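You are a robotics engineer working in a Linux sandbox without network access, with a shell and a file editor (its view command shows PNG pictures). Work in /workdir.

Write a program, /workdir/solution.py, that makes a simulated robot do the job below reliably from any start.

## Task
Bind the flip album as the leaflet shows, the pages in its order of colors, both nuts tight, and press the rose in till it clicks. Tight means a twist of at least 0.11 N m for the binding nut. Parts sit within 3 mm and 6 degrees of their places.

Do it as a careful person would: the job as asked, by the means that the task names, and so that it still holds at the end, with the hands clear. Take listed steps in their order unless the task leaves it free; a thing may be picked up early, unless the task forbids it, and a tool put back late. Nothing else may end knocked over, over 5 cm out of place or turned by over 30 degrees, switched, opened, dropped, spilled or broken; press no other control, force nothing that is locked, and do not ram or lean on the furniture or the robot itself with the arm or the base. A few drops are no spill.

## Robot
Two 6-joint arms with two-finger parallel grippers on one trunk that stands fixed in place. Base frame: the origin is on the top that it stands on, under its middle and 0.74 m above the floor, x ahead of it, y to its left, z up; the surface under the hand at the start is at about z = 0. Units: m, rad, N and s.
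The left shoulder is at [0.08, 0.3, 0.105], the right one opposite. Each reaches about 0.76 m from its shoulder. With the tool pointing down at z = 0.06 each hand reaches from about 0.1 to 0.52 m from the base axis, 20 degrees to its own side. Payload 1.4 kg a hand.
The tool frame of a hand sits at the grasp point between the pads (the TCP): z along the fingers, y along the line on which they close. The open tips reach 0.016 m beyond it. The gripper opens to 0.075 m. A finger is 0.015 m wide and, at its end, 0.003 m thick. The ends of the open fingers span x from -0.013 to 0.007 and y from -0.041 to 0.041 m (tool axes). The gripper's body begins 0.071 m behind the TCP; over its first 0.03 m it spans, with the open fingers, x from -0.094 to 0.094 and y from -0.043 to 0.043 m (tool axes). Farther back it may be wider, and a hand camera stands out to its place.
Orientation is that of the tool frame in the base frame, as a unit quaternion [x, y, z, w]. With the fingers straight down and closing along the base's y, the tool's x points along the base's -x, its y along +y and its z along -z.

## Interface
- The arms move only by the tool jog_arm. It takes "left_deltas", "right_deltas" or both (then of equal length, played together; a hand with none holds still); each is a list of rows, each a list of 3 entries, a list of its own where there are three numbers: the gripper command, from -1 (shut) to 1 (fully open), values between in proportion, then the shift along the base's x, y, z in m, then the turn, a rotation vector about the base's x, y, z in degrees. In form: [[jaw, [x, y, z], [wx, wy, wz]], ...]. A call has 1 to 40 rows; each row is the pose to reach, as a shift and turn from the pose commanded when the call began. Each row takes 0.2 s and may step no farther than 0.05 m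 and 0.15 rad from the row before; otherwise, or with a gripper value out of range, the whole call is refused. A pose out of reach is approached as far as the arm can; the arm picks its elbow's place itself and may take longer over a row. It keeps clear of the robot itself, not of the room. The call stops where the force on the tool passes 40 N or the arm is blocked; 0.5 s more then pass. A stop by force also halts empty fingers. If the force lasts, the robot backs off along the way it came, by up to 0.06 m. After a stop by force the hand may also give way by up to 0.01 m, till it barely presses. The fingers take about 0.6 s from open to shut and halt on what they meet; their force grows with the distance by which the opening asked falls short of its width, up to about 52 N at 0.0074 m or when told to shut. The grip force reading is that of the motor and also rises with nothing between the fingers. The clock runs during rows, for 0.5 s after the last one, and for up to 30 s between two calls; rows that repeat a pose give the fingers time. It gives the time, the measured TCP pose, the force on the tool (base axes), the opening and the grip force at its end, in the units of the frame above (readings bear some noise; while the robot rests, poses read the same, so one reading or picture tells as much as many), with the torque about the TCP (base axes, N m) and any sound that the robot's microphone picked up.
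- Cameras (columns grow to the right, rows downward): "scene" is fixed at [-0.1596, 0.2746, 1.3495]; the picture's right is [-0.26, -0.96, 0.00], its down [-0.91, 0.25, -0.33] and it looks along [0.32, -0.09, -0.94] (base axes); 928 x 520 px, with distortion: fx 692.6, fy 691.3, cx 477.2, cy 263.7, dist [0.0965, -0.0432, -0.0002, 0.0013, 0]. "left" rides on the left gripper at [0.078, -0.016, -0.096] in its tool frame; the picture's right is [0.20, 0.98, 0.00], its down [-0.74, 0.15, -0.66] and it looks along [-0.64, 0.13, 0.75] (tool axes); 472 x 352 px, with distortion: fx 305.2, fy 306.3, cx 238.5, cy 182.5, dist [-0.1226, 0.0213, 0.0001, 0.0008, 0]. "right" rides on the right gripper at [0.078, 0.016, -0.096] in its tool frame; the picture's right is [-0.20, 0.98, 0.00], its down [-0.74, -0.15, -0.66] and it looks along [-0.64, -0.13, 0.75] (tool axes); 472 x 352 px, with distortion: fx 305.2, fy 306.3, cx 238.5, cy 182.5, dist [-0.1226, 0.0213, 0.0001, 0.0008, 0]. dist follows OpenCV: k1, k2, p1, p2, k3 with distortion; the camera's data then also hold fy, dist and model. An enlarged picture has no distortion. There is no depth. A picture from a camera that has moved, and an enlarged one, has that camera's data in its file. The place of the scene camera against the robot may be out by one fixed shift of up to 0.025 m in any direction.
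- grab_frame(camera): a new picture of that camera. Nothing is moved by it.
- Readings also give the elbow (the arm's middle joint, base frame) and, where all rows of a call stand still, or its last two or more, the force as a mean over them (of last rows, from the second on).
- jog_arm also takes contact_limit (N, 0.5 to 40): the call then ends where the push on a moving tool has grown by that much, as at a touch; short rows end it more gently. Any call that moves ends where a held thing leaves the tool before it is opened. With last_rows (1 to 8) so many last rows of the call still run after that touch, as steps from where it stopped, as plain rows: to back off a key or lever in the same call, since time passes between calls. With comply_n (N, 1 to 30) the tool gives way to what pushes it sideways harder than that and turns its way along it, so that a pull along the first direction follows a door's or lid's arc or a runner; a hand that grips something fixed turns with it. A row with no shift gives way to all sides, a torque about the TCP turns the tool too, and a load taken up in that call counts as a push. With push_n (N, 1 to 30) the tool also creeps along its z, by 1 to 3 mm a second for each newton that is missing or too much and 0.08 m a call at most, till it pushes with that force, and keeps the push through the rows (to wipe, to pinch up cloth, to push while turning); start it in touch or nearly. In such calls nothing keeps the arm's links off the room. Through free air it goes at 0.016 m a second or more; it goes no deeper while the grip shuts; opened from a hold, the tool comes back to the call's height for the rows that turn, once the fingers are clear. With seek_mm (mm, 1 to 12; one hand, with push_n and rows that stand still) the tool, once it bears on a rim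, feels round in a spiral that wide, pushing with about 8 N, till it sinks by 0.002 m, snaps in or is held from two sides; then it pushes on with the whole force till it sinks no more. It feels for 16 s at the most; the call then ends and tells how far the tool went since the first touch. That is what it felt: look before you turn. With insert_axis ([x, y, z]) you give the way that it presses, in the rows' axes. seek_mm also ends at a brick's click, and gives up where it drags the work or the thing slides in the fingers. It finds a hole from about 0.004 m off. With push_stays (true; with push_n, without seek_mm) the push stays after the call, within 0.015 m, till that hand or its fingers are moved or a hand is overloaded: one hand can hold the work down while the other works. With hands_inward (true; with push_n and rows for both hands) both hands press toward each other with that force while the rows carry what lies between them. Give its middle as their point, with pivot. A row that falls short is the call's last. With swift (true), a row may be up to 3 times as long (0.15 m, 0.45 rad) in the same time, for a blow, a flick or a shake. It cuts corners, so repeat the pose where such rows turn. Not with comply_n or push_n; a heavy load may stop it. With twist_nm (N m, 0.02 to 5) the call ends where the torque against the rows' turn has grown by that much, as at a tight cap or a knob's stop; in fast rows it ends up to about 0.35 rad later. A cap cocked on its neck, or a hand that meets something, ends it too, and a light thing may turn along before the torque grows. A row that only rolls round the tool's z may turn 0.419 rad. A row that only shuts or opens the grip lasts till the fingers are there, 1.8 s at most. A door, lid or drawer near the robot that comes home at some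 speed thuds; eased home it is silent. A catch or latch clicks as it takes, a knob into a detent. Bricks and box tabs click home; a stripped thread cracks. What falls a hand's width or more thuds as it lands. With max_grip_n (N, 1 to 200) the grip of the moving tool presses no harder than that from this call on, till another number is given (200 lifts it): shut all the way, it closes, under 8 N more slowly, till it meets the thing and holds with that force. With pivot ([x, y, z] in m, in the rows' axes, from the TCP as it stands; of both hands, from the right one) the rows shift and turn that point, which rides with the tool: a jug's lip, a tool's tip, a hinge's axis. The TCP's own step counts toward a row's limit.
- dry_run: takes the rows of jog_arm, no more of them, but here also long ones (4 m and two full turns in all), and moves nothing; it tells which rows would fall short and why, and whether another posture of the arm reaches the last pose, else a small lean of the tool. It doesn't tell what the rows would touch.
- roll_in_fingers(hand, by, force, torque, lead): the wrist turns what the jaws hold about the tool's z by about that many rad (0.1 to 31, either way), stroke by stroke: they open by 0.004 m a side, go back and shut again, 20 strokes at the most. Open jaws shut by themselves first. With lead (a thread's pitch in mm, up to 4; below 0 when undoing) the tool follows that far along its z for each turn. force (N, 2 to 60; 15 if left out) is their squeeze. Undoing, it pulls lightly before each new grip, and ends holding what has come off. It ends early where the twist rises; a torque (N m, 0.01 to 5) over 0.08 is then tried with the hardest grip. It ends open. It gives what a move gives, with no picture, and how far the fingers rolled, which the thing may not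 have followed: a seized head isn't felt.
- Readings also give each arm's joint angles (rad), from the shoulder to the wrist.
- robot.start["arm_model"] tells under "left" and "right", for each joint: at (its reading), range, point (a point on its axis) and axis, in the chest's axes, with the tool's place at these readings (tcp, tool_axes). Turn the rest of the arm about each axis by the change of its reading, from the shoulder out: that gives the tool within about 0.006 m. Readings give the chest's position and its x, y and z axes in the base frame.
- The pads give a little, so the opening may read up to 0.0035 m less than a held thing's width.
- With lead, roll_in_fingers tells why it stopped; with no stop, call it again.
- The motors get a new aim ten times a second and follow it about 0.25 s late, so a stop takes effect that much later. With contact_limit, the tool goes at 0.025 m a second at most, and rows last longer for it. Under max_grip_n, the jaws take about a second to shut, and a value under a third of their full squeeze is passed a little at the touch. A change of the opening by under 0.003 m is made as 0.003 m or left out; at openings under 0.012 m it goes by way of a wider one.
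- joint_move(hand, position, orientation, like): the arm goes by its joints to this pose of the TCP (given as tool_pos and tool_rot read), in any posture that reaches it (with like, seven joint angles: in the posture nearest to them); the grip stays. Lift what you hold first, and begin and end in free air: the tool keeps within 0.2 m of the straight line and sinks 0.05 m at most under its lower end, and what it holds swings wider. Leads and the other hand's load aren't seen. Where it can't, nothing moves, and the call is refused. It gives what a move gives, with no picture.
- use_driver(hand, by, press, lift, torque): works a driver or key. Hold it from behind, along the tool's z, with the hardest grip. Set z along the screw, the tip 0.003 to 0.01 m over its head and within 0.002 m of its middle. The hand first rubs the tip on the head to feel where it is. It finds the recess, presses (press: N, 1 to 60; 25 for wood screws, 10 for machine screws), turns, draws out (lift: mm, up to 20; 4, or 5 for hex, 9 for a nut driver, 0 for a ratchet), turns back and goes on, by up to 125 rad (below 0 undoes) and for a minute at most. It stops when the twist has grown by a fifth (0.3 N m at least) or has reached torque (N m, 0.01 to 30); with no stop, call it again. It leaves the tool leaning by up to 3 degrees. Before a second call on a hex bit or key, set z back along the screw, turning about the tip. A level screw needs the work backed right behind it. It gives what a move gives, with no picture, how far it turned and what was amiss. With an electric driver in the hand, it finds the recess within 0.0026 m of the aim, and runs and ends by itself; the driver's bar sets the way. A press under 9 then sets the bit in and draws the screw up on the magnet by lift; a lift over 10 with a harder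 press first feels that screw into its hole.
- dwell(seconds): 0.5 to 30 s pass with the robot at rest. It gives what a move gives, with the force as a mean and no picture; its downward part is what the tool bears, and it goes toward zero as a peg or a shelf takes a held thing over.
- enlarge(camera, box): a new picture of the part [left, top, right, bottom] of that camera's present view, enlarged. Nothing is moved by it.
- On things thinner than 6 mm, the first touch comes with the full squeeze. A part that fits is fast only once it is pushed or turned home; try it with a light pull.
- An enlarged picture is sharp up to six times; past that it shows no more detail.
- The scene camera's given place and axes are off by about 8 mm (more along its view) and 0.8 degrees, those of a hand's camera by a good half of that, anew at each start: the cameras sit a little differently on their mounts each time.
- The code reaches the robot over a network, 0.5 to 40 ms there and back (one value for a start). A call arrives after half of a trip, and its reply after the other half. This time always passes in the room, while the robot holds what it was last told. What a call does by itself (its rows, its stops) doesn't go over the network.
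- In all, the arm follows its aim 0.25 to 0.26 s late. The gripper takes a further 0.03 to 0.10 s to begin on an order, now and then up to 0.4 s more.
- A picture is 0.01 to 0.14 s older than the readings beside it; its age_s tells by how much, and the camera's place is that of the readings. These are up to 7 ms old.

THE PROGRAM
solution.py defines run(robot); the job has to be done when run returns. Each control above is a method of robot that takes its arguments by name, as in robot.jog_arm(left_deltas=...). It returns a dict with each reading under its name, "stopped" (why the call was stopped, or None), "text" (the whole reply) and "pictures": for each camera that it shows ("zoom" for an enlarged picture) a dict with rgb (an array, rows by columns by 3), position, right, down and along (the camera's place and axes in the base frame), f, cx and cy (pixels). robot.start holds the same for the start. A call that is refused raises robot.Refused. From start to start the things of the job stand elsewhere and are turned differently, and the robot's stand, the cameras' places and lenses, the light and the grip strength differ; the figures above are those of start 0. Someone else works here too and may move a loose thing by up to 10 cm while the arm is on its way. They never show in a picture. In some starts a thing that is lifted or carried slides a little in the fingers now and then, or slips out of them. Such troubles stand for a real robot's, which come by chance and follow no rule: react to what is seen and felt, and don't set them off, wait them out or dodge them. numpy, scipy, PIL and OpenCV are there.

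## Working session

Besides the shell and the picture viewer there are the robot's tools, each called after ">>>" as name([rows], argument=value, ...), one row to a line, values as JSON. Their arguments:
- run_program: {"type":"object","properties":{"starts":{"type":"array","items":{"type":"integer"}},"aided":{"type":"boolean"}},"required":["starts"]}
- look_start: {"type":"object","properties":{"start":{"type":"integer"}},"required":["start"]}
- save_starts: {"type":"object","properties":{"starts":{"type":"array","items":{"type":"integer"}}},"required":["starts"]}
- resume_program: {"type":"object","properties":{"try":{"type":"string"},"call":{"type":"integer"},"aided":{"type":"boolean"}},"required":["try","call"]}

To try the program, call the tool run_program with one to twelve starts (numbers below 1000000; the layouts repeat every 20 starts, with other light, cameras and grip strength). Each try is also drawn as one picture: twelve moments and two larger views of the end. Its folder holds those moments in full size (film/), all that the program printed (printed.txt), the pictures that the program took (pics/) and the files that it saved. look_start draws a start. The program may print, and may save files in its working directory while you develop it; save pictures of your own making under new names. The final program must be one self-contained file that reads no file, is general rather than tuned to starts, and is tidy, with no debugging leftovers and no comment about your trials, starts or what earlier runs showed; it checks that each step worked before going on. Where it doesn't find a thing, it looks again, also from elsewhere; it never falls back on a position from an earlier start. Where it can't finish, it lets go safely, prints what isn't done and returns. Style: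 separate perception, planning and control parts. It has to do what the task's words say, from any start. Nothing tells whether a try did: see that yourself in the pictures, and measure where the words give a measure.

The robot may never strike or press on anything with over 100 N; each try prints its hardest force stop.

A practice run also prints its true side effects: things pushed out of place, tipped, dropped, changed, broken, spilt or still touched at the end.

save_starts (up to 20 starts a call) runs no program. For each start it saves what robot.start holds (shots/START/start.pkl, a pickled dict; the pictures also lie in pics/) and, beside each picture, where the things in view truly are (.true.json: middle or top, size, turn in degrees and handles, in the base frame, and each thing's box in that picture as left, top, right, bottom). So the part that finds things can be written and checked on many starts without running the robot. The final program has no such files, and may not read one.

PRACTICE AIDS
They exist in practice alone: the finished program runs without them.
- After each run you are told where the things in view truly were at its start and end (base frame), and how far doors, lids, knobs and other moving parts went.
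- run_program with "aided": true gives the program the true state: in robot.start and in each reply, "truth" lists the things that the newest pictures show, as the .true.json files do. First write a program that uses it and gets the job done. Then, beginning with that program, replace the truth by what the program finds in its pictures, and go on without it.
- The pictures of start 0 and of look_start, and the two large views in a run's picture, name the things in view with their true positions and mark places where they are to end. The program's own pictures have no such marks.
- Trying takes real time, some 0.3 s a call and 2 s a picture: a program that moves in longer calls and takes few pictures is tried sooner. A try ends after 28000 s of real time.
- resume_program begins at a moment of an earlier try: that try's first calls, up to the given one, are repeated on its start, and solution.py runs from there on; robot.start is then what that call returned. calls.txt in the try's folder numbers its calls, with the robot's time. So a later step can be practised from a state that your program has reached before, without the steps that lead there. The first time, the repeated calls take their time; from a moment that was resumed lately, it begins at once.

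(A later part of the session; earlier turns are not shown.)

```bash
cd /workdir; ls; ls src dev bak; wc -l src/*; ls runs | tail -20
```

```text
__pycache__
bak
dev
old
pics
runs
shots
solution.py
src
start0
v
bak:
src_01
src_02
src_03
src_04
src_05

dev:
an5.py
an6.py
an7.py
an8.py
an9.py
bench.py
build.sh
cal1.py
cal2.py
cal3.py
cal4.py
col1.py
colstat.py
cover.py
e1.py
e2.py
e3.py
e4.py
e5.py
e6.py
e7.py
e8.py
ed.py
fing1.py
fing2.py
fit0.py
hooks.py
hov.py
jl.py
kin0.py
lag.py
layers.py
lg.sh
lint.py
load.py
m1.py
m2.py
m3.py
m4.py
mkbench.py
mont.py
n1.py
n2.py
n3.py
n4.py
n5.py
n6.py
n8.py
n9.py
p1.py
p2.py
r1.py
r2.py
rect.py
show.py
t1.py
t10.py
t11.py
t12.py
t13.py
t14.py
t15.py
t2.py
t3.py
t4.py
t5.py
t6.py
t7.py
t8.py
t9.py
x0.py

src:
a_geometry.py
b_parts.py
b_robot.py
c_view.py
d_boards.py
d_turned.py
e_calibration.py
e_world.py
f_plan.py
g_control.py
h_look.py
i_handle.py
j_place.py
k_stack.py
l_fit.py
m_nuts.py
y_job.py
z_main.py
   128 src/a_geometry.py
   159 src/b_parts.py
   154 src/b_robot.py
   235 src/c_view.py
   140 src/d_boards.py
   147 src/d_turned.py
    63 src/e_calibration.py
   204 src/e_world.py
   252 src/f_plan.py
   185 src/g_control.py
   174 src/h_look.py
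   237 src/i_handle.py
   114 src/j_place.py
    85 src/k_stack.py
    63 src/l_fit.py
   191 src/m_nuts.py
    47 src/y_job.py
     9 src/z_main.py
  2587 total
046_start15
046_start19
047_start120
047_start121
047_start122
047_start123
047_start124
047_start125
047_start126
047_start127
047_start128
047_start129
047_start130
047_start131
048_start120
049_start122
050_start123
051_start127
052_start128
053_start129
```

```bash
cd /workdir; cat src/i_handle.py
```

```text
# ----------------------------------------------------------------------------------------------- handling

HELD_PRIOR = pose_information(4 * MM, 0.7 * MM, 3 * MM, 2 * DEG, 8 * DEG, 1.5 * DEG)
JUST_GRIPPED_PRIOR = pose_information(3 * MM, 0.7 * MM, 0.6 * MM, 2 * DEG, 4 * DEG, 1.5 * DEG)
CARRY_HEIGHT = 55 * MM


class Setback(Exception):
    """A part has slipped, or what it was meant for is not as expected."""


class Handler:
    """Picks things up, carries them and puts them down."""

    def __init__(self, lookout, keep_off):
        self.lookout, self.world, self.keep_off = lookout, lookout.world, keep_off
        self.left = lookout.arms[0]

    def reaches(self, arm, hand, opening, *left_out, **limits):
        joints = can_work_at(arm.chain, hand, opening, self.world.obstacles(*left_out), **limits)
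        return joints is not None and self.lookout.may_stand_at(arm, joints)

    def choose_grip(self, arm, thing, suits, view=None, skip=0):
        """The cheapest grip that the arm can take and that suits what comes next, or None."""
        if arm.chain.radius(thing.position) > 0.66:
            return None
        grips, lift = (board_grips(thing), 15 * MM) if isinstance(thing, Flat) else (turned_grips(thing, arm.chain, view), 30 * MM)
        good = (grip for grip in sorted(grips, key=lambda grip: grip.cost)
                if self.reaches(arm, raised(thing.place @ grip.hand, grip.spare), grip.opening, thing, lift=lift, room=grip.room)
                and suits(grip))
        first = list(itertools.islice(good, skip + 1))
        return first[-1] if first else None

    def approach(self, arm, thing, grip):
        """Goes above a thing and looks at it; gives the picture if it lies as thought, else finds it anew."""
        hand, before = thing.place @ grip.hand, thing.place
        above = arm.chain.nearest(backed_off(hand, 70 * MM if isinstance(thing, Album) else 45 * MM), arm.chain.solve(hand), lever=0.02)[0]
        self.lookout.make_room_for(arm)
        arm.jaw = max(grip.opening, 50 * MM) if isinstance(thing, Round) else grip.opening
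        if not arm.travel(above, hand_points(arm.jaw), self.world.obstacles()):
            return None
        view = arm.look()
        if not (self.lookout.sight(arm, thing, view) or self.lookout.spot(arm, thing, view)):
            self.lookout.locate(thing)
            return None
        turned = length(before[:3, 2] - thing.place[:3, 2]) / 3 if isinstance(thing, Round) else gap_between(before, thing.place) * 12
        return view if length(before[:3, 3] - thing.position) < 8 * MM and turned < 0.1 else None

    def pick(self, arm, thing, suits):
        """Takes a thing with a grip that suits what comes next and lifts it a little; gives the grip, or None."""
        for attempt in range(7):
            grip = self.choose_grip(arm, thing, suits, skip=attempt // 2)
            if grip is None:
                return None
            view = self.approach(arm, thing, grip)
            grip = view and self.choose_grip(arm, thing, suits, view, skip=attempt // 2)
            if not grip:
                continue
            hand, arm.jaw = thing.place @ grip.hand, grip.opening
            if length(turn_vector(hand[:3, :3] @ arm.hand[:3, :3].T)) > 12 * DEG and not self.approach(arm, thing, grip):
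                continue
            if self.grasp(arm, thing, grip, shifted(hand, thing.position - (hand @ inverse(grip.hand))[:3, 3])):
                return grip
            self.let_go(arm, grip.opening)
        return None

    def grasp(self, arm, thing, grip, hand):
        arm.jaw = grip.opening
        if not arm.settle(raised(hand, 20 * MM if isinstance(thing, Round) else 12 * MM), 1.5 * MM, stages=1):
            return False
        arm.lower(arm.hand[2, 3] - hand[2, 3], overtravel=1.5 * MM)
        arm.set_jaw(0, grip.force)
        say("grip", thing.name, grip.cost, arm.opening, arm.reply[arm.side + "_grip_force"], pose_vector(inverse(hand) @ arm.hand))
        self.lookout.calibration.disturb()
        arm.held = inverse(arm.hand) @ thing.place
        arm.held[1, 3] = inverse(grip.hand)[1, 3]
        if isinstance(thing, Round):
            axis = arm.held[:3, 2]
            arm.held[:3, :3] = turn(np.cross(axis, unit(axis * (1, 0, 1)))) @ arm.held[:3, :3]
        prior = JUST_GRIPPED_PRIOR if isinstance(thing, Round) else HELD_PRIOR
        if not (arm.holds(thing.model.width) and (self.measure_held(arm, thing, arm.look(), prior) or isinstance(thing, Round))):
            return False
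        arm.slide(raised(hand, 15 * MM), step=5 * MM)
        return True

    def let_go(self, arm, opening, rise=25 * MM):
        arm.set_jaw(opening)
        arm.held = None
        arm.slide(raised(arm.hand, rise / 2), step=6 * MM, lever=0.03)
        arm.slide(backed_off(arm.hand, rise / 2), lever=0.03)

    def carry(self, arm, thing, hand, height=CARRY_HEIGHT):
        joints = arm.chain.nearest(hand, arm.chain.seed(hand), lever=0.03)[0]
        points = np.vstack([hand_points(thing.model.width), apply(arm.held, thing.model.points)])
        if not (arm.holds(thing.model.width) and arm.travel(joints, points, self.world.obstacles(thing), height)):
            raise Setback

    def measure_held(self, arm, thing, view, prior=HELD_PRIOR):
        """Updates how a thing sits in the fingers; tells whether the picture shows it there."""
        if isinstance(thing, Round):
            view = arm.look_closely(view, (arm.hand @ arm.held)[:3, 3], CLOSE_UP)
        fits = []
        for reaches in ((5, 3, 2), (16, 12, 8, 5, 3, 2)):
            fits.append(thing.fit(view, inverse(arm.mount) @ arm.held, reaches, information=prior))
            say("held", fits[-1].share, fits[-1].count, pose_vector(inverse(arm.held) @ arm.mount @ fits[-1].seen))
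            if fits[-1].share > 0.7:
                break
        fit = max(fits, key=lambda fit: fit.share)
        if fit.share < 0.5 or fit.count < 18:
            return False
        held = arm.mount @ fit.seen
        if thing.model is ROSE:
            # A ragged outline tells little about the distance, which is therefore left to the prior.
            sight, axes = held[:3, 3] - arm.mount[:3, 3], arm.held[:3, :3]
            weights = axes @ (prior.diagonal()[:3] * (1, 0, 1) * (sight @ axes))
            held = shifted(held, -sight * ((held - arm.held)[:3, 3] @ weights) / (sight @ weights))
            say("   moved", pose_vector(inverse(arm.held) @ held))
        arm.held = held
        return True

    def check_held(self, arm, thing, strictly=True):
        """Gives a picture of a held thing, and measures that. Strictly, the picture has to show it."""
        view = arm.look()
        if not (arm.holds(thing.model.width) and (self.measure_held(arm, thing, view) or not strictly)):
            raise Setback
        return view

    def put(self, arm, thing, place, grip):
        """Sets a held thing down. Where the floor is higher than thought, the arm's give takes that up."""
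        self.carry(arm, thing, raised(place @ grip.hand, 20 * MM), height=45 * MM)
        self.measure_held(arm, thing, arm.look())
        arm.ease_to(raised(place @ grip.hand, 10 * MM), stages=1)
        floor = lowest(place, thing.model.points)
        arm.lower(min(lowest(arm.hand @ arm.held, thing.model.points) - floor,
                      lowest(arm.hand, hand_points(grip.opening)) - min(floor, MAT_TOP) + 1 * MM), overtravel=1 * MM)
        thing.place = arm.hand @ arm.held if isinstance(thing, Round) else place
        self.let_go(arm, grip.opening)

    def attempt(self, arm, thing, suits, deliver):
        """Picks a thing up and delivers it; tells whether there was a grip for that.

        After a setback the thing goes back where it came from, or is looked for if it has left the hand.
        """
        grip = self.pick(arm, thing, suits)
        if grip is None:
            return False
        origin = thing.place
        for step in (lambda: deliver(grip), lambda: self.put(arm, thing, origin, grip)):
            try:
                step()
                return True
            except Setback:
                say("SETBACK", thing.name, arm.opening, (arm.hand @ arm.held)[:3, 3])
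                arm.set_jaw(0)
                if not arm.holds(thing.model.width):
                    break
                arm.slide(raised(arm.hand, max(CARRY_HEIGHT + 15 * MM - lowest(arm.hand @ arm.held, thing.model.points), 0)), 5 * MM)
        else:
            arm.touch_down()
        thing.place, thing.lost = arm.hand @ arm.held, True
        self.let_go(arm, grip.opening, 10 * MM)
        return True

    def free_spot(self, arm, thing):
        """A place on the table that this arm and the left one reach and that is seen to be bare."""
        spots = spots_for(thing, arm.chain, self.left.chain, self.world, self.keep_off)
        low, high = thing.model.bounds[:, :2] + np.array([[-12], [12]]) * MM
        footprint = np.array([(x, y, 3 * MM) for x in np.arange(low[0], high[0], 5 * MM) for y in np.arange(low[1], high[1], 5 * MM)])
        for _ in range(5):
            view = self.lookout.look_at(arm, spots[0][:3, 3]) if spots else None
            for spot in spots if view else []:
                if view.is_bare(apply(spot, footprint)):
                    return spot
            spots = [spot for spot in spots if length(spot[:3, 3] - spots[0][:3, 3]) > 50 * MM]
        raise Unfinished(f"no room to set the {thing.name} down")

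    def shift(self, thing):
        """Moves a thing to where the left arm gets at it well, as far upright as one move can; False without a grip."""
        options = [(self.choose_grip(arm, thing, lambda grip: True), arm) for arm in self.lookout.arms]
        for _, arm in sorted((option for option in options if option[0]), key=lambda option: option[0].cost):
            spot = self.free_spot(arm, thing)

            def way(grip):
                return next((place for place in ways_to_set_down(thing, grip, spot)
                             if self.reaches(arm, place @ grip.hand, grip.opening, thing, lift=25 * MM, room=5 * MM)), None)

            def deliver(grip):
                place = way(grip)
                say("rearrange", thing.name, arm.side, place[:3, 3], grip.pitch / DEG, tilt_of(place) / DEG)
                self.put(arm, thing, place, grip)

            if self.attempt(arm, thing, lambda grip: way(grip) is not None, deliver):
                self.lookout.locate(thing)
                return True
        return False

    def drag(self, thing):
        """Pulls a board along under the tips of the shut fingers, off what it leans on; tells whether it followed."""
        arm, before = self.left, thing.position
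        start = apply(thing.place, EZ * thing.model.height)
        shift = ways_to_drag(thing, self.world.obstacles(thing), 40 * MM)[0]
        hands = [tips_at(hand_rotation(yaw_of(thing.place) + heading, tilt * DEG), *start) for tilt in (0, 15, -15, 30) for heading in (0, np.pi)]
        hand = next((hand for hand in hands if all(self.reaches(arm, shifted(hand, part * shift), 0.0, thing) for part in (0, 1))), None)
        self.lookout.make_room_for(arm)
        arm.jaw = 0.0
        if hand is None or not arm.travel(arm.chain.solve(raised(hand, 14 * MM)), hand_points(0.0), self.world.obstacles()):
            return False
        arm.settle(raised(hand, 8 * MM), 1.5 * MM, stages=1)
        arm.lower(arm.hand[2, 3] - hand[2, 3] + 3 * MM, overtravel=0)
        sink = start[2] - floor_under(thing) - thing.model.height + 4 * MM
        arm.slide(shifted(hand, shift - EZ * sink), step=4 * MM, free=False)
        say("drag", thing.name, shift, arm.force, pose_vector(inverse(shifted(hand, shift - EZ * sink)) @ arm.hand))
        arm.slide(raised(arm.hand, 25 * MM), lever=0.03)
        self.lookout.locate(thing)
        return length(thing.position - before) > 8 * MM

    def rearrange(self, thing):
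        """Shifts a thing. Where the fingers find no room, it is dragged free or a neighbour is shifted instead."""
        if self.shift(thing) or (isinstance(thing, Flat) and self.drag(thing)):
            return
        if not any(self.shift(neighbour) for neighbour in self.world.neighbours(thing, 35 * MM)):
            raise Unfinished(f"no way to take hold of the {thing.name}")
        self.lookout.locate(thing)

    def bring(self, thing, suits, deliver, is_done, prepare=lambda: None):
        """Has the left arm deliver a thing, as often as it takes till it is seen to be in its place."""
        for _ in range(10):
            if thing.lost:
                self.lookout.locate(thing)
            prepare()
            if not self.attempt(self.left, thing, suits, deliver):
                self.rearrange(thing)
            elif is_done():
                return
        raise Unfinished(f"the {thing.name} does not get to its place")
```

```bash
cd /workdir; cat src/f_plan.py
```

```text
# ---------------------------------------------------------------------------------------------- planning

SAFE_HEIGHT = 75 * MM


class Obstacles:
    """Boxes that the hand keeps clear of, each given by a pose and its two far corners in that frame."""

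    def __init__(self, boxes):
        self.frames = np.array([inverse(place) for place, _, _ in boxes])
        low, high = (np.array([box[index] for box in boxes], float) for index in (1, 2))
        self.middles, self.halves = (low + high) / 2, (high - low) / 2

    def clearance(self, points):
        local = np.einsum("bij,nj->bni", self.frames[:, :3, :3], points) + self.frames[:, None, :3, 3]
        outside = np.abs(local - self.middles[:, None]) - self.halves[:, None]
        return float((np.linalg.norm(np.maximum(outside, 0), axis=2) + np.minimum(outside.max(2), 0)).min())


def joint_line(chain, start, goal, step=0.1):
    count = int(max(np.abs(goal - start).max() / step, length(chain.hand(goal)[:3, 3] - chain.hand(start)[:3, 3]) / 0.03))
    return list(np.linspace(start, goal, count + 2)[1:])


def straight_line(chain, start, goal, step, lever=0.1):
    """Joint angles along a straight line from the joint angles start to the pose goal."""
    first = chain.hand(start)
    count = int(max(length(goal[:3, 3] - first[:3, 3]) / step, length(turn_vector(goal[:3, :3] @ first[:3, :3].T)) / 0.08)) + 1
    path = [start]
    for index in range(1, count + 1):
        path.append(chain.nearest(between(first, goal, index / count), path[-1], lever, spare=0.015)[0])
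    return path[1:]


def climb(chain, joints, points, height, outward=0.0):
    """The way up till all points are above a height. Where the arm ends, the hand leans."""
    path = []
    for _ in range(3):
        hand = chain.hand(joints)
        missing = height - lowest(hand, points)
        if missing < 3 * MM:
            break
        way = EZ + turn(EZ * chain.bearing(hand[:3, 3])) @ EX * outward
        path += straight_line(chain, joints, shifted(hand, way * missing), 15 * MM, lever=0.02)
        joints = path[-1]
    return path


def roll_about(chain, joints, axis, angle, sink):
    """Joint angles that turn the hand, a little lower, clockwise about the vertical through a point of its own frame."""
    hand, path = raised(chain.hand(joints), -sink), [joints]
    point = apply(hand, axis)
    for part in np.linspace(0, angle, int(angle / 0.13) + 2)[1:]:
        rotation = turn(-EZ * part)
        path.append(chain.nearest(pose(rotation, point - rotation @ point) @ hand, path[-1], spare=0.015)[0])
    return path[1:]


def routes(chain, start, goal, points, obstacles, height=SAFE_HEIGHT):
    """Ways up, across and down, the best first. points are those of the hand and its load in the tool's frame."""
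    def room(path):
        hands = [chain.hand(joints) for joints in path]
        return min(min(lowest(hand, points) - height + 20 * MM, obstacles.clearance(apply(hand, points))) for hand in hands)

    def way_out(joints, extra, wide):
        hand = chain.hand(joints)
        close = wide and chain.radius(hand[:3, 3]) < 0.2
        path = [joints] + climb(chain, joints, points, height + extra, 0.7 * close)
        if close:
            hand = chain.hand(path[-1])
            path += straight_line(chain, path[-1], pose(hand[:3, :3], chain.around(0.22, chain.bearing(hand[:3, 3]), hand[2, 3])), 20 * MM)
        return path

    tight = []
    for wide, extra in itertools.product((False, True), (0, 20 * MM, 45 * MM)):
        up, down = way_out(start, extra, wide), way_out(goal, extra, wide)
        middle = (up[-1] + down[-1]) / 2
        over = chain.nearest(pose(chain.hand(middle)[:3, :3], chain.around(0.27, middle[0] * chain.axes[0, 2], 0.13)), middle, 0.02)[0]
        for across in (joint_line(chain, up[-1], down[-1]),
                       joint_line(chain, up[-1], over) + joint_line(chain, over, down[-1])):
            path, free = up[1:] + across + down[-2::-1], room(across)
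            if min(map(chain.elbow_room, path)) < min(chain.elbow_room(start) - 2 * MM, 0):
                continue
            if free > 10 * MM:
                yield path
            else:
                tight.append((free, path))
    for _, path in sorted(tight, key=lambda entry: -entry[0]):
        yield path


def viewpoints(chain, mount, target, distance, roll, obstacles):
    """Joint angles at which the camera sees a target clear of the fingers, the best first."""
    bearing, points = chain.bearing(target), hand_points(FULL_OPENING)
    options = [(abs(tilt) + abs(swing) / 2 + penalty, tilt, swing, aside, nearer)
               for tilt in range(-40, 50, 8) for swing in range(-100, 101, 25)
               for aside, nearer, penalty in ((0, 0, 0), (0, 0.04, 25), (-0.45, 0.01, 45), (0.45, 0.01, 45))]
    for _, tilt, swing, aside, nearer in sorted(options):
        rotation = hand_rotation(bearing, tilt * DEG) @ turn(-EZ * (roll + swing * DEG))
        hand = pose(rotation, target - rotation @ apply(mount, unit(np.array([aside, -0.2, 1])) * (distance - nearer)))
        if lowest(hand, points) > SAFE_HEIGHT and obstacles.clearance(apply(hand, points)) > 15 * MM:
            joints = chain.solve(hand, spare=0.06)
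            if joints is not None:
                yield joints


class Grip:
    """A way to hold a part: the hand's pose in the part's frame, the jaw's opening before, and the squeeze.

    The fingers need some room round them, except on the last stretch of their way down, which they may spare.
    """

    def __init__(self, hand, opening, force, cost, room, spare=0.0):
        self.hand, self.opening, self.force, self.cost, self.room, self.spare = hand, opening, force, cost, room, spare

    @property
    def pitch(self):
        """The angle between the fingers and the part's own downward direction."""
        return float(np.arccos(np.clip(-self.hand[2, 2], -1, 1)))


def tips_at(rotation, x, y, z):
    """The hand's pose with the middle of its tips over x, y and their lowest corner at z."""
    middle = rotation @ (EZ * TIP)
    return pose(rotation, np.array([x, y, z + TIP_HALF_WIDTH * abs(rotation[2, 0])]) - middle)


def floor_under(thing):
    return min(MAT_TOP if thing.bottom > MAT_TOP / 2 else 0.0, thing.bottom)


def board_grips(thing):
    """Grips across a board's long edges. On a rest the tips reach below it; on the table they touch that."""
    board, grips = thing.model, []
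    kinds = ((15, 2.5, 0, 0), (8, 1.0, 0, 40), (7, -1.0, 5, 110)) if tilt_of(thing.place) < 30 * DEG else ()
    for (margin, room, spare, penalty), along in itertools.product(kinds, (0, -14, 14, -28, 28)):
        opening = board.width + margin * MM
        for tilt, heading in itertools.product((0, 8, 14, 20, 26, 32, -8, -16, -28), (0, np.pi)):
            hand = tips_at(hand_rotation(heading, tilt * DEG), along * MM, 0, -3.2 * MM)
            lack = max(floor_under(thing) - 1 * MM - lowest(thing.place @ hand, hand_points(opening)), 0)
            if lack < board.thickness + 2 * MM:
                grips.append(Grip(raised(hand, lack), opening, 12, abs(tilt - 3) + 1.5 * abs(along) + penalty, room * MM, spare * MM))
    return grips


def turned_grips(thing, chain, view):
    """Grips across a round part's waist. They cost less the more they run along its axis and the freer they land."""
    part, axis, grips = thing.model, thing.place[:3, 2], []
    lean, bearing = np.arctan2(axis[1], axis[0]), chain.bearing(thing.position)
    headings = (lean, lean + np.pi) if abs(axis[2]) < np.cos(10 * DEG) else bearing + np.arange(-120, 121, 15) * DEG
    for heading, tilt, (margin, room, penalty) in itertools.product(headings, range(-40, 41, 5), ((14, 1.5, 0), (8, 1.5, 10), (8, -2, 70))):
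        rotation, opening = hand_rotation(heading, tilt * DEG), part.width + margin * MM
        hand, points = pose(rotation, thing.position - rotation[:, 2] * (TIP - part.depth)), hand_points(opening)
        lack = max(thing.bottom + 3 * MM - lowest(hand, points), 0)
        if lack < part.depth + 1 * MM:
            hand = shifted(hand, -rotation[:, 2] * lack / abs(rotation[2, 2]))
            grip = Grip(inverse(thing.place) @ hand, opening, 14, penalty + abs(wrap(heading - bearing)) * 2, room * MM)
            grip.cost += grip.pitch / DEG
            if view is not None:
                low = apply(hand, points)
                low = low[(low[:, 2] < thing.bottom + 18 * MM) & ~view.covers(apply(thing.place, part.points), low)]
                grip.cost += 4 * view.clutter(low).sum() if len(low) else 0
            grips.append(grip)
    return grips


def backed_off(hand, distance):
    """A pose on the way in to another: between straight above it and straight behind it."""
    return shifted(hand, unit(EZ - hand[:3, 2]) * distance)


def can_work_at(chain, hand, opening, obstacles, lift=15 * MM, room=2.5 * MM):
    """Joint angles for a pose from which the hand can also rise straight, or None."""
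    if obstacles.clearance(apply(hand, hand_points(opening))) < room:
        return None
    joints = chain.solve(hand, spare=0.05)
    if joints is None or chain.nearest(raised(hand, lift), joints, spare=0.04)[1] > 0.3 * MM:
        return None
    return joints


def spots_for(thing, giver, taker, world, keep_off):
    """Level poses on the table, clear of known things, for one arm to put a thing and one to take it; the best first.

    The mat is best, as things show well on it.
    """
    footprint, obstacles = thing.model.points * (1, 1, 0) + EZ * 5 * MM, world.obstacles(thing)
    spots = []
    for x, y in itertools.product(np.arange(0.08, 0.42, 0.02), np.arange(-0.14, 0.62, 0.02)):
        point = np.array([x, y, 0])
        floor = MAT_TOP * (world.depth_on_mat(point) > 0)
        strain = max(giver.radius(point) - 0.38, 0) + max(taker.radius(point) - 0.35, 0) + max(0.24 - length(point), 0)
        if giver.radius(point) > 0.2 and 0.2 < taker.radius(point) < 0.42 and strain < 0.12 and length((point - keep_off)[:2]) > 0.11:
            for yaw in (0, 45, 90, 135) if isinstance(thing, Flat) else (0,):
                spot = flat_pose(x, y, floor, yaw * DEG)
                room = min(obstacles.clearance(apply(spot, footprint)), abs(world.depth_on_mat(point)), 40 * MM)
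                if room > 18 * MM:
                    spots.append((length(point - thing.position) / 2 + 3 * strain - 5 * room + 0.15 * (floor == 0), spot))
    return [spot for _, spot in sorted(spots, key=lambda entry: entry[0])]


def ways_to_drag(thing, obstacles, distance):
    """Level shifts of a board, the best first: down its slope, if it has one, and to where there is room."""
    footprint = apply(thing.place, thing.model.points) * (1, 1, 0) + EZ * (MAT_TOP + 4 * MM)

    def merit(way):
        room = np.mean([min(obstacles.clearance(point[None] + way * distance), 12 * MM) for point in footprint])
        return room + 20 * MM * (way @ thing.place[:3, 2])

    return [way * distance for way in sorted(np.c_[ring(16), np.zeros(16)], key=merit, reverse=True)]


def ways_to_set_down(thing, grip, spot):
    """Poses of a held thing on a spot, the most upright first."""
    if isinstance(thing, Flat):
        return [spot, spot @ flat_pose(0, 0, 0, np.pi)]
    rotations = [hand_rotation(heading * DEG, tilt * DEG) @ grip.hand[:3, :3].T for tilt in range(-40, 41, 5) for heading in range(0, 360, 30)]
    rotations = [rotation for rotation in rotations if tilt_of(rotation) < max(tilt_of(thing.place) + 3 * DEG, 8 * DEG)]
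    return [pose(rotation, (*spot[:2, 3], thing.model.standing(rotation, spot[2, 3]))) for rotation in sorted(rotations, key=tilt_of)]


class Search:
    """Where a seat may truly be, as offsets from where it is seen. Each miss makes its surroundings less likely.

    The camera is less sure along its heading than across it.
    """

    OFFSETS = np.mgrid[-3.5:3.6:0.25, -3.5:3.6:0.25].reshape(2, -1).T * MM
    PLAY = 0.6 * MM

    def __init__(self, heading, along, across):
        local = self.OFFSETS @ turn(EZ * heading)[:2, :2] / (along, across)
        self.belief = (1 + (local ** 2).sum(1) / 3) ** -2.5

    def nearness(self, offset):
        return np.exp(-0.5 * ((self.OFFSETS - offset[:2]) ** 2).sum(1) / self.PLAY ** 2)

    def best(self):
        return np.r_[max(self.OFFSETS, key=lambda offset: self.belief @ self.nearness(offset)), 0]

    def miss(self, offset):
        self.belief = self.belief * (1 - 0.85 * self.nearness(offset))


def album_site(world, chain):
    """On the mat between the page rests, with the spine away from the arm."""
    pages = np.mean([thing.position for thing in world.things if thing.name in PAGE_ORDER + ("front",)], 0)
    spacers = np.mean([thing.position for thing in world.named("spacer")], 0)
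    site = pages + unit(pages - spacers) * 68 * MM
    return flat_pose(site[0], site[1], MAT_TOP, chain.bearing(site) - np.pi / 2)
```

```bash
cd /workdir; cat dev/r1.py; cat dev/lg.sh; for r in 048_start120 051_start127; do echo == $r; dev/lg.sh $r | cut -c1-220 | head -60; done
```

```text
import glob,re
CASES={120:(390,379,'blue',(0.2166,0.2429),None),122:(192,176,'pink',(0.2136,0.2028),None),123:(150,81,'spacer',(0.2479,0.1816),(0.268,0.1675,-122.5)),
       127:(312,299,'yellow',(0.2095,0.1964),None),128:(155,140,'pink',(0.1987,0.2071),None),129:(112,80,'spacer',(0.2521,0.2323),(0.2693,0.2249,-107.6))}
def run(robot):
    def pos(s,c): return [j for j in pickle.load(open('/workdir/runs/047_start%d/jogs.pkl'%s,'rb'))[1] if j[0]==c][0][3]['left_tool_pos']
    s=min(CASES,key=lambda s:length(np.array(pos(s,CASES[s][0]))-robot.start['left_tool_pos']));call,state,name,hint,album=CASES[s];print('case',s)
    def body(job):
        CALLS[0]=call
        for a in job.arms: a.gains=np.ones(3,np.float32);a.note(robot.start);a.lose_aim();a.held=None
        w=job.work;a=w.arm;a.parked=False;job.arms[1].parked=length(job.arms[1].joints-job.arms[1].chain.rest)<.2
        if album: w.album.place=flat_pose(album[0],album[1],MAT_TOP,album[2]*DEG)
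        t=max(w.world.named(name),key=lambda t:t.position[1]);t.place=flat_pose(*hint,.07,0);t.lost=True
        w.handler.let_go(a,FULL_OPENING,10*MM)
        st=Stacking(w)
        try:
            assert not st.is_stacked(t)
            w.handler.bring(t,lambda g:st.seat_for(t,g) is not None,lambda g:st.thread(t,g),lambda:st.is_stacked(t),w.set_up);print('RECOVERED')
        finally: job.withdraw()
    resumed(robot,'/workdir/runs/047_start%d/state_%d.pkl'%(s,state),body)
#!/bin/bash
# lg.sh RUN [from] [to] [width] : log without dry runs
d=/workdir/runs/$1; [ -d $d ] || d=$(ls -d /workdir/runs/$1* | head -1)
grep -v ' dry \|^ \|None {.hardest press' $d/log.txt | awk -v a=${2:-0} -v b=${3:-999999} '{c=substr($1,2)+0; if(c>=a&&c<=b)print}' | cut -c1-${4:-150}
== 048_start120
c396 sight back 0.2685 108 (-9.3 -8.7 1.2 | 1.3 -0.3 0.2) 7.387 0.358
c396 layer blue 0.1591 68 [-0.4 -1.4 1.3 -0.4 -1 0.4] 4.048
c396 layer blue 0.112 57 [-0.9 -1 7.7 -2 -0.1 21.8] 9.865
c396 layer blue 0.156 75 [-0.2 -0.7 10.9 -0.3 -1.2 5.8] 4.413
c396 layer blue 0.1538 70 [-0.1 -0.6 12.7 -0.7 -1.4 2.2] 7.634
c400 sight back 0.3072 96 (-3.2 -8.8 1.0 | 7.0 2.2 1.1) 7.237 5.848
c400 layer blue 0.1562 41 [-1.2 -0 3.6 -1.5 -0.1 -4.4] 5.468
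c400 layer blue 0.1806 62 [0.5 0.6 11.8 0.5 0.3 13] 2.476
c400 layer blue 0.1828 63 [0.5 0.6 11.9 0.5 0.4 12.8] 2.459
c400 layer blue 0.174 64 [0.5 0.5 12.1 0.5 0.6 12.5] 2.419
c408 spotted blue [0.2303 0.2434 0.0246] [28.8 -41.5 -104]
c416 drag blue [-0.037 0.0153 0] [3.7 -0.8 1.2] (1.8 1.4 -1.0 | -0.6 0.6 0.0)
c421 spotted blue [0.2311 0.2432 0.0241] [27.7 -40.5 -104.3]
c426 Traceback (most recent call last):
sol.Unfinished: no way to take hold of the blue

== 051_start127
c319 sight back 0.3223 118 (-1.4 0.3 -2.8 | 0.6 -1.6 -0.1) 3.212 1.671
c319 layer yellow 0.211 85 [0.3 1.5 -9.3 0.2 1.2 -5.6] 5.093
c319 layer yellow 0.1033 44 [1.7 1.1 -4.1 0.4 1.4 10.8] 12.15
c319 layer yellow 0.1234 58 [1.4 -0.2 -0.8 1.1 0.3 5.2] 14.22
c319 layer yellow 0.2189 106 [0.2 -0.7 1.9 0.2 -0 -0.3] 15.89
c323 sight back 0.4186 178 (-2.2 -0.1 -2.5 | -3.5 -0.0 0.3) 3.456 3.504
c323 layer yellow 0.3671 157 [-1.8 -0.3 -2.8 -1.8 0.6 -3.2] 4.081
c323 layer yellow 0.1597 62 [-0.7 -1.4 -1.2 -1.2 -0.6 7.7] 6.054
c323 layer yellow 0.1508 65 [-1.3 -0.9 -0.4 -1.4 -0.4 3.3] 3.129
c323 layer yellow 0.1436 45 [-1.9 0.2 7.2 -2.5 0.3 -3.5] 7.425
c327 spotted yellow [0.212 0.1963 0.0143] [10.4 -19.1 -123]
c331 sight yellow 0.9959 310 (-1.0 -0.6 -0.6 | 0.5 -0.1 -0.1) 13.59 18.31
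c337 grip yellow 43 0.0312 13.9 (-0.3 1.8 -4.4 | -0.3 0.2 -0.1)
c344 sight yellow 0.9789 319 (0.3 10.3 -1.5 | 4.1 -0.1 -0.1) 15.38 22.39
c349 sight yellow 0.9318 278 (0.6 -1.2 -0.0 | -0.2 0.1 0.1) 14.92 22.15
c356 grip yellow 43 0.0312 14 (-0.4 -2.6 -4.2 | 0.3 -0.2 0.1)
c364 sight yellow 0.9151 282 (-0.2 10.5 -0.3 | 8.1 -0.2 -0.3) 18.63 30.26
c373 drag yellow [-0.0283 0.0283 0] [2.3 -3.9 0.6] (0.9 2.2 -2.3 | -0.9 0.3 -0.3)
c382 spotted yellow [0.229 0.1868 0.0195] [17 -32.6 -121.2]
c389 Traceback (most recent call last):
sol.Unfinished: no way to take hold of the yellow
```

```bash
cd /workdir; cat src/e_world.py src/h_look.py
```

```text
# ------------------------------------------------------------------------------------------- world model

class Thing:
    """A loose part and where it was last seen or put. It is lost when that place is no more than a hint."""

    def __init__(self, model, place):
        self.model, self.place, self.lost = model, place, False

    @property
    def name(self):
        return self.model.name

    @property
    def position(self):
        return self.place[:3, 3]

    @property
    def bottom(self):
        return lowest(self.place, self.model.points)

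    def boxes(self):
        return [(self.place, *self.model.bounds)]

    def match(self, view, seen, reach, hidden=None):
        raise NotImplementedError

    def fit(self, view, seen, reaches, hidden=None, **prior):
        return fit_edges(view, lambda at, reach: self.match(view, at, reach, hidden), seen, reaches, model=self.model, **prior)


class Flat(Thing):
    """A cover, page or spacer."""

    def match(self, view, seen, reach, hidden=None):
        return match_board(view, self.model, seen, reach, hidden=hidden)

    def is_clear(self, fit):
        return fit.share > 0.72 and fit.count > 60 and fit.spread < 1.0 * MM and looks_right(fit.view, self.model, fit.seen)

    def fit_near(self, view, place):
        """The best fit within about a centimetre of a place."""
        fits = []
        for offset in np.vstack([np.zeros(2), ring(6) * 6 * MM, ring(8) * 12 * MM]):
            guess = inverse(view.camera) @ place @ pose(None, (*offset, 0))
            fits.append(self.fit(view, guess, (8, 5, 3, 2), information=lying_prior(1)))
            if fits[-1].share > 0.9 and self.is_clear(fits[-1]):
                break
        return max(fits, key=lambda fit: fit.share + self.is_clear(fit))

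    def find(self, view):
        """Fits of parts of this kind anywhere in a picture."""
        for height, slack, share in ((0.012, 3, 0.84), (0.04, 3, 0.84), (0.02, 6, 0.74)):
            fits = find_boards(view, [self.name], slack, height, share)
            if fits:
                break
        return fits


class Round(Thing):
    """A nut or the rose."""

    def match(self, view, seen, reach, hidden=None):
        return match_outline(view, self.model.pieces, seen, reach, hidden=hidden)

    def is_clear(self, fit):
        as_expected = length((fit.world[:3, 3] - self.position)[:2]) < 4 * MM and fit.share + fit.agreement > 1.05
        return ((as_expected or (fit.share + fit.agreement > 1.15 and min(fit.share, fit.agreement) > 0.42)) and fit.count > 24
                and -8 * MM < lowest(fit.world, self.model.points) < 0.07)

    def resting(self, fit, levels):
        """The fit's pose, moved along the line of sight onto the level that it is seen to rest on."""
        place = fit.world
        if tilt_of(place) < 7 * DEG:
            place = pose(None, place[:3, 3])
        drop = min((lowest(place, self.model.points) - level for level in levels), key=abs)
        sight = place[:3, 3] - fit.view.camera[:3, 3]
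        return shifted(place, -sight * drop / sight[2]) if abs(drop) < 3.2 * MM else place


class Album(Flat):
    """The back cover with the layers that are on its posts and what is fixed on top."""

    def __init__(self, place, layers=None, fittings=None):
        super().__init__(BOARDS["back"], place)
        self.layers, self.fittings = layers or [(self.model, np.eye(4))], fittings or []

    @property
    def top(self):
        return sum(board.thickness for board, _ in self.layers)

    @property
    def height(self):
        return max([POST_TOP] + [place[2, 3] + part.top for part, place in self.fittings])

    @staticmethod
    def seat(board, z):
        return flat_pose(0, HOLE_Y - board.hole_y, z, 0)

    def with_layer(self, board):
        return Album(self.place, self.layers + [(board, self.seat(board, self.top))])

    def with_fitting(self, part, place):
        return Album(self.place, self.layers, self.fittings + [(part, place)])

    def boxes(self):
        low, high = self.model.bounds
        panel = self.layers[-1][0].height - self.layers[-1][0].thickness
        posts = [(self.place, (x - 5 * MM, HOLE_Y - 3 * MM, 0), (x + 5 * MM, HOLE_Y + 3 * MM, POST_TOP)) for x in (-HOLE_X, HOLE_X)]
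        fittings = [(self.place @ place, *(part.bounds * (0.9, 0.9, 1))) for part, place in self.fittings]
        return [(self.place, low, (high[0], high[1], self.top + panel))] + posts + fittings

    def match(self, view, seen, reach, hidden=None):
        """By the tips of the posts and by the uppermost page or cover."""
        hidden = (view.hidden if hidden is None else hidden).copy()
        for part, place in self.fittings:
            view.hide(apply(seen @ place, part.points), 3, hidden)
        matches = [match_outline(view, [POST_THREAD], seen, reach, pose(None, hole), hidden) for hole in self.model.holes()]
        board, place = self.layers[-1]
        if board.name == "spacer":
            view.hide(apply(seen @ place, board.corners(1 * MM)), 2, hidden)
            board, place = self.layers[-2]
        return Matches.joined(matches + [match_board(view, board, seen, reach, place, hidden)])

    @staticmethod
    def share_of_posts(fit, play=0.9):
        """The part of the posts' outline that a fit finds within a play in pixels, of all that should show."""
        on_posts = fit.matches.expected & (fit.matches.groups < 2 * Matches.GROUP_STEP)
        found = (fit.matches.weights > 0) & (np.abs(fit.errors) < play)
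        return (found[on_posts].sum() + 0.5) / (on_posts.sum() + 1)

    def is_clear(self, fit):
        return (fit.share > 0.72 and fit.count > 90 and fit.spread < 1.0 * MM and self.share_of_posts(fit, 2.0) > 0.4
                and (len(self.layers) == 1 or tilt_of(fit.world) < 8 * DEG))

    def find(self, view):
        guesses = [fit.seen @ flat_pose(0, 0, 0, yaw) @ inverse(place) for board, place in self.layers[-2:]
                   for fit in find_boards(view, [board.name], 2, MAT_TOP + place[2, 3], 0.6)
                   for yaw in ((0, np.pi) if board.name == "spacer" else (0,))]
        fits = [self.fit(view, guess, (5, 3, 2), information=lying_prior(1)) for guess in guesses]
        return [fit for fit in fits if self.is_clear(fit) and (self.fittings or self.share_of_posts(fit, 2.0) > 0.6)]


def fixed_boxes():
    """The robot's own pole and arm bases, and the wall at its right."""
    spans = [((-0.05, -0.045, 0), (0.045, 0.045, 0.6)), ((-1, -1, 0), (1, -0.42, 1))]
    for y in (-0.3, 0.3):
        spans += [((0.03, y - 0.03, 0), (0.09, y + 0.03, 0.12)), ((0.02, y - 0.1, 0), (0.1, y + 0.1, 0.008))]
    return [(np.eye(4), low, high) for low, high in spans]


def rest_boxes(board, place):
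    """The two rails on which a board lies."""
    reach = board.half_width + 15 * MM
    return [(place, (x - 5 * MM, -reach, -9 * MM), (x + 5 * MM, reach, -0.5 * MM)) for x in (-30 * MM, 30 * MM)]


class World:
    MAT_SIZE = np.array([0.57, 0.78])

    def __init__(self):
        self.things, self.fixed, self.mat = [], fixed_boxes(), np.eye(4)

    def add_kit(self):
        """The mat, the leaning leaflet and the rose's holder have their places round the spacers."""
        spacer = sorted(self.named("spacer"), key=lambda thing: thing.position[1])[2].place
        self.mat = levelled(spacer, 0) @ flat_pose(0, 0, 0, 0 if spacer[0, 0] > 0 else np.pi) @ pose(None, EX * 40 * MM)
        self.fixed += [(self.mat @ pose(turn(EY * 25 * DEG), EX * 47 * MM), (0, -0.23, 0), (0.05, 0.23, 0.3)),
                       (self.mat, (0.09, -0.23, -0.1), (0.5, 0.23, 0.15)),
                       (self.mat, (-0.2, 0.29, MAT_TOP), (-0.15, 0.34, 20 * MM))]

    def depth_on_mat(self, point):
        """How far a point lies within the mat's edge."""
        return float((self.MAT_SIZE / 2 - np.abs(apply(inverse(self.mat), point)[:2])).min())

    def is_open(self, point):
        """Whether a point lies outside all tall fixtures."""
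        return Obstacles([box for box in self.fixed if box[2][2] > 0.1]).clearance(point[None]) > 5 * MM

    def named(self, name):
        return [thing for thing in self.things if thing.name == name]

    def obstacles(self, *left_out):
        return Obstacles(self.fixed + [box for thing in self.things if thing not in left_out for box in thing.boxes()])

    def neighbours(self, thing, reach):
        """The loose things within a reach of a thing's middle part, the nearest first."""
        middle = apply(thing.place, thing.model.points[np.abs(thing.model.points[:, 0]) < 35 * MM])
        gaps = {other: Obstacles(other.boxes()).clearance(middle) for other in self.things if other is not thing}
        return sorted((other for other in gaps if gaps[other] < reach), key=gaps.get)

    def may_be(self, thing, view, point):
        """Whether what a picture shows at a point can be a round part. The yellow page's flowers look much like nuts."""
        lookalikes = self.named("yellow") if thing.model is NUT else []
        return (self.is_open(point) and not self.is_taken(thing, point)
                and not any(view.covers(apply(page.place, page.model.points), point[None])[0] for page in lookalikes))

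    def is_taken(self, thing, point):
        """Whether another part of the same kind is known to be at a point."""
        twins = [other.position for other in self.named(thing.name) if other is not thing]
        for album in self.named("back"):
            twins += [apply(album.place, place[:3, 3]) for model, place in album.layers[1:] + album.fittings if model is thing.model]
        return any(length((point - twin) * (1, 1, 0.3)) < 14 * MM for twin in twins)


# ------------------------------------------------------------------------------------------------ looking

# Where each arm looks first, and where it looks for what is still missing: radius, bearing and roll in degrees.
SURVEY = {"left": [(0.40, -15, 0), (0.50, -42, 0), (0.40, -58, 0), (0.34, -55, -70), (0.25, -48, 0), (0.17, -45, 0),
                   (0.25, -10, 0), (0.30, 5, 70), (0.40, 25, 0), (0.18, 50, 0), (0.38, 55, 0)],
          "right": [(0.44, -2, 0), (0.42, 18, 0), (0.45, 42, 0), (0.36, 58, 50), (0.36, 48, -60), (0.24, 45, 0),
                    (0.20, 100, 0), (0.22, 5, 0)]}
OUTSKIRTS = {"left": [(0.11, 40, 0), (0.11, -30, 0), (0.20, -95, 0), (0.28, 30, -60), (0.22, 95, 0), (0.38, 85, 0),
                      (0.52, 55, 0), (0.52, 30, 0), (0.52, 5, 0)],
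             "right": [(0.11, 0, 0), (0.11, 65, 0), (0.28, 75, 0), (0.33, 25, 60), (0.33, -8, 0), (0.54, 0, 0), (0.54, 18, 0)]}
CLOSE_UP = 75 * MM


class Unfinished(Exception):
    """A step failed for good."""


class Lookout:
    """Finds things with the hands' cameras and keeps the world model and the calibration up to date."""

    def __init__(self, arms, world):
        self.arms, self.world = arms, world
        self.calibration = Calibration(arms)

    def park(self, arm):
        if not arm.parked:
            arm.jaw = FULL_OPENING
            arm.parked = arm.travel(arm.chain.rest, hand_points(FULL_OPENING), self.world.obstacles())

    def make_room_for(self, arm):
        for other in self.arms:
            if other is not arm:
                self.park(other)

    def may_stand_at(self, arm, joints):
        """Whether a hand stays clear of the other arm's parking place and of the body. Near that, the robot is asked."""
        hand, shoulder = arm.chain.hand(joints), arm.chain.points[0]
        by_pole = np.linalg.norm(np.linspace(shoulder[:2], hand[:2, 3], 20), axis=1).min() < 60 * MM
        if by_pole or (apply(hand, hand_points(FULL_OPENING))[:, 1] * np.sign(shoulder[1])).min() < -0.195:
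            return False
        if arm.chain.radius(hand[:3, 3]) > 0.21 and length(hand[:2, 3]) > 0.19:
            return True
        self.make_room_for(arm)
        return "no clear posture" not in arm.try_out([joints])

    def look_at(self, arm, target, distance=0.27, roll=0.0):
        """A picture of a point, or None where the arm cannot see it."""
        obstacles = self.world.obstacles()
        for joints in itertools.islice(viewpoints(arm.chain, arm.mount, target, distance, roll, obstacles), 25):
            self.make_room_for(arm)
            arm.jaw = FULL_OPENING
            if self.may_stand_at(arm, joints) and arm.travel(joints, hand_points(FULL_OPENING), obstacles):
                return arm.look()
        return None

    def look_with_either(self, target, roll=0.0):
        for arm in sorted(self.arms, key=lambda arm: arm.chain.radius(target) + 0.15 * arm.parked):
            view = self.look_at(arm, target, 0.25 + max(target[2] - 0.03, 0), roll)
            if view is not None:
                return arm, view
        return None, None

    def sweep(self, arm, targets):
        for radius, bearing, roll in targets[arm.side]:
            view = self.look_at(arm, arm.chain.around(radius, bearing * DEG, 0.01), roll=roll * DEG)
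            if view is not None:
                yield view

    def views_for(self, hints):
        """Takes pictures of likely places, then of the first one's surroundings, then of the whole table."""
        targets = [(hint, 0) for hint in hints]
        if hints:
            targets += [(hints[0], 60), (hints[0], -60)] + [(hints[0] + np.r_[0.09 * out, 0], 0) for out in ring(6)]
        for target, roll in targets:
            arm, view = self.look_with_either(target, roll * DEG)
            if view is not None:
                yield arm, view
        for targets in (OUTSKIRTS, SURVEY):
            for arm in sorted(self.arms, key=lambda arm: arm.chain.radius(hints[0]) if hints else 0):
                for view in self.sweep(arm, targets):
                    yield arm, view

    def sight(self, arm, thing, view):
        """Updates a thing's place from a picture; tells whether that shows it about where it was."""
        if isinstance(thing, Round):
            return self.sight_closely(arm, thing, view, thing.position, [thing.place])
        fit = thing.fit_near(view, thing.place)
        say("sight", thing.name, fit.share, fit.count, pose_vector(inverse(thing.place) @ fit.world), fit.world[2, 3] * 1e3, tilt_of(fit.world) / DEG)
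        if not thing.is_clear(fit):
            return False
        thing.place = fit.world
        for level in (MAT_TOP, REST_TOP):
            if abs(thing.position[2] - level) < 2 * MM and tilt_of(thing.place) < 1.3 * DEG:
                mark = self.calibration.add(arm, fit, level)
                self.calibration.solve((4,))
                thing.place = mark.place
        return True

    def sight_closely(self, arm, thing, view, point, known=()):
        if not view.shows(view.project(point)):
            return False
        fit = fit_turned(arm.look_closely(view, point, CLOSE_UP), thing.model, point, known)
        say("close", thing.name, fit.share, fit.count, fit.agreement, fit.world[:3, 3], tilt_of(fit.world) / DEG, lowest(fit.world, thing.model.points) * 1e3)
        if not (thing.is_clear(fit) and self.world.may_be(thing, view, fit.world[:3, 3])):
            return False
        thing.place = thing.resting(fit, (0, MAT_TOP, REST_TOP + 4 * MM))
        return True

    def candidates(self, thing, views):
        """Likely places of a round part in these pictures, the likeliest first."""
        scored = [(score, point) for view in views for score, point in turned_candidates(view, thing.model)
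                  if score > 1.0 and self.world.may_be(thing, view, point)]
        points = []
        for _, point in sorted(scored, key=lambda entry: -entry[0]):
            if all(length((point - other)[:2]) > 20 * MM for other in points):
                points.append(point)
        return points

    def spot(self, arm, thing, view):
        """Looks for a thing anywhere in a picture."""
        if isinstance(thing, Round):
            return any(self.sight_closely(arm, thing, view, point) for point in self.candidates(thing, [view])[:2])
        places = [fit.world for fit in thing.find(view) if not self.world.is_taken(thing, fit.world[:3, 3])]
        if places:
            thing.place = min(places, key=lambda place: length(place[:3, 3] - thing.position))
            say("spotted", thing.name, thing.position, turn_vector(thing.place[:3, :3]) / DEG)
        return bool(places)

    def locate(self, thing, hints=None):
        hints = [np.array([*thing.position[:2], 0.015])] if hints is None else hints
        if not any(self.spot(arm, thing, view) for arm, view in self.views_for(hints)):
            raise Unfinished(f"cannot find the {thing.name}")
        thing.lost = False

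    def calibrate(self):
        """Looks over the table with both arms and calibrates them by the boards; gives the pictures and the boards."""
        views = {}
        for arm in self.arms:
            views[arm] = list(self.sweep(arm, SURVEY))
            arm.mount, arm.gains = inverse(locate_mount(views[arm], arm.given_mount).seen), white_balance(views[arm])
            for view in views[arm]:
                arm.update(view)
                for fit in find_boards(view, PAGE_ORDER + ("front",), slack=3):
                    if fit.extent > 0.55:
                        self.calibration.add(arm, fit, REST_TOP, reach=0.1)
        self.calibration.solve((300, 100, 30, 10, 5))
        self.calibration.clear()
        fits = [(arm, fit) for arm in views for view in views[arm] for fit in find_boards(view, BOARDS)]
        for arm, fit in fits:
            if fit.model.name != "back":
                self.calibration.add(arm, fit, REST_TOP, reach=15 * MM)
        self.calibration.solve((10, 4, 4))
        return [view for arm in views for view in views[arm]], [fit for _, fit in fits]

    def survey(self):
        """Finds all parts of the album."""
        views, fits = self.calibrate()
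        for name in ["back"] + LAYERS:
            thing = Album(np.eye(4)) if name == "back" else Flat(BOARDS[name], np.eye(4))
            own = [fit for fit in fits if fit.model.name == name and not self.world.is_taken(thing, fit.world[:3, 3])]
            if own:
                thing.place = min(own, key=lambda fit: fit.spread).world
            else:
                self.locate(thing, [twin.position for twin in self.world.named(name)])
            self.world.things.append(thing)
            if abs(thing.position[2] - REST_TOP) < 4 * MM:
                self.world.fixed += rest_boxes(thing.model, levelled(thing.place, REST_TOP))
        self.world.add_kit()
        for part in (NUT, NUT, ROSE):
            thing = Round(part, np.eye(4))
            self.locate(thing, self.candidates(thing, views)[:3])
            self.world.things.append(thing)
```

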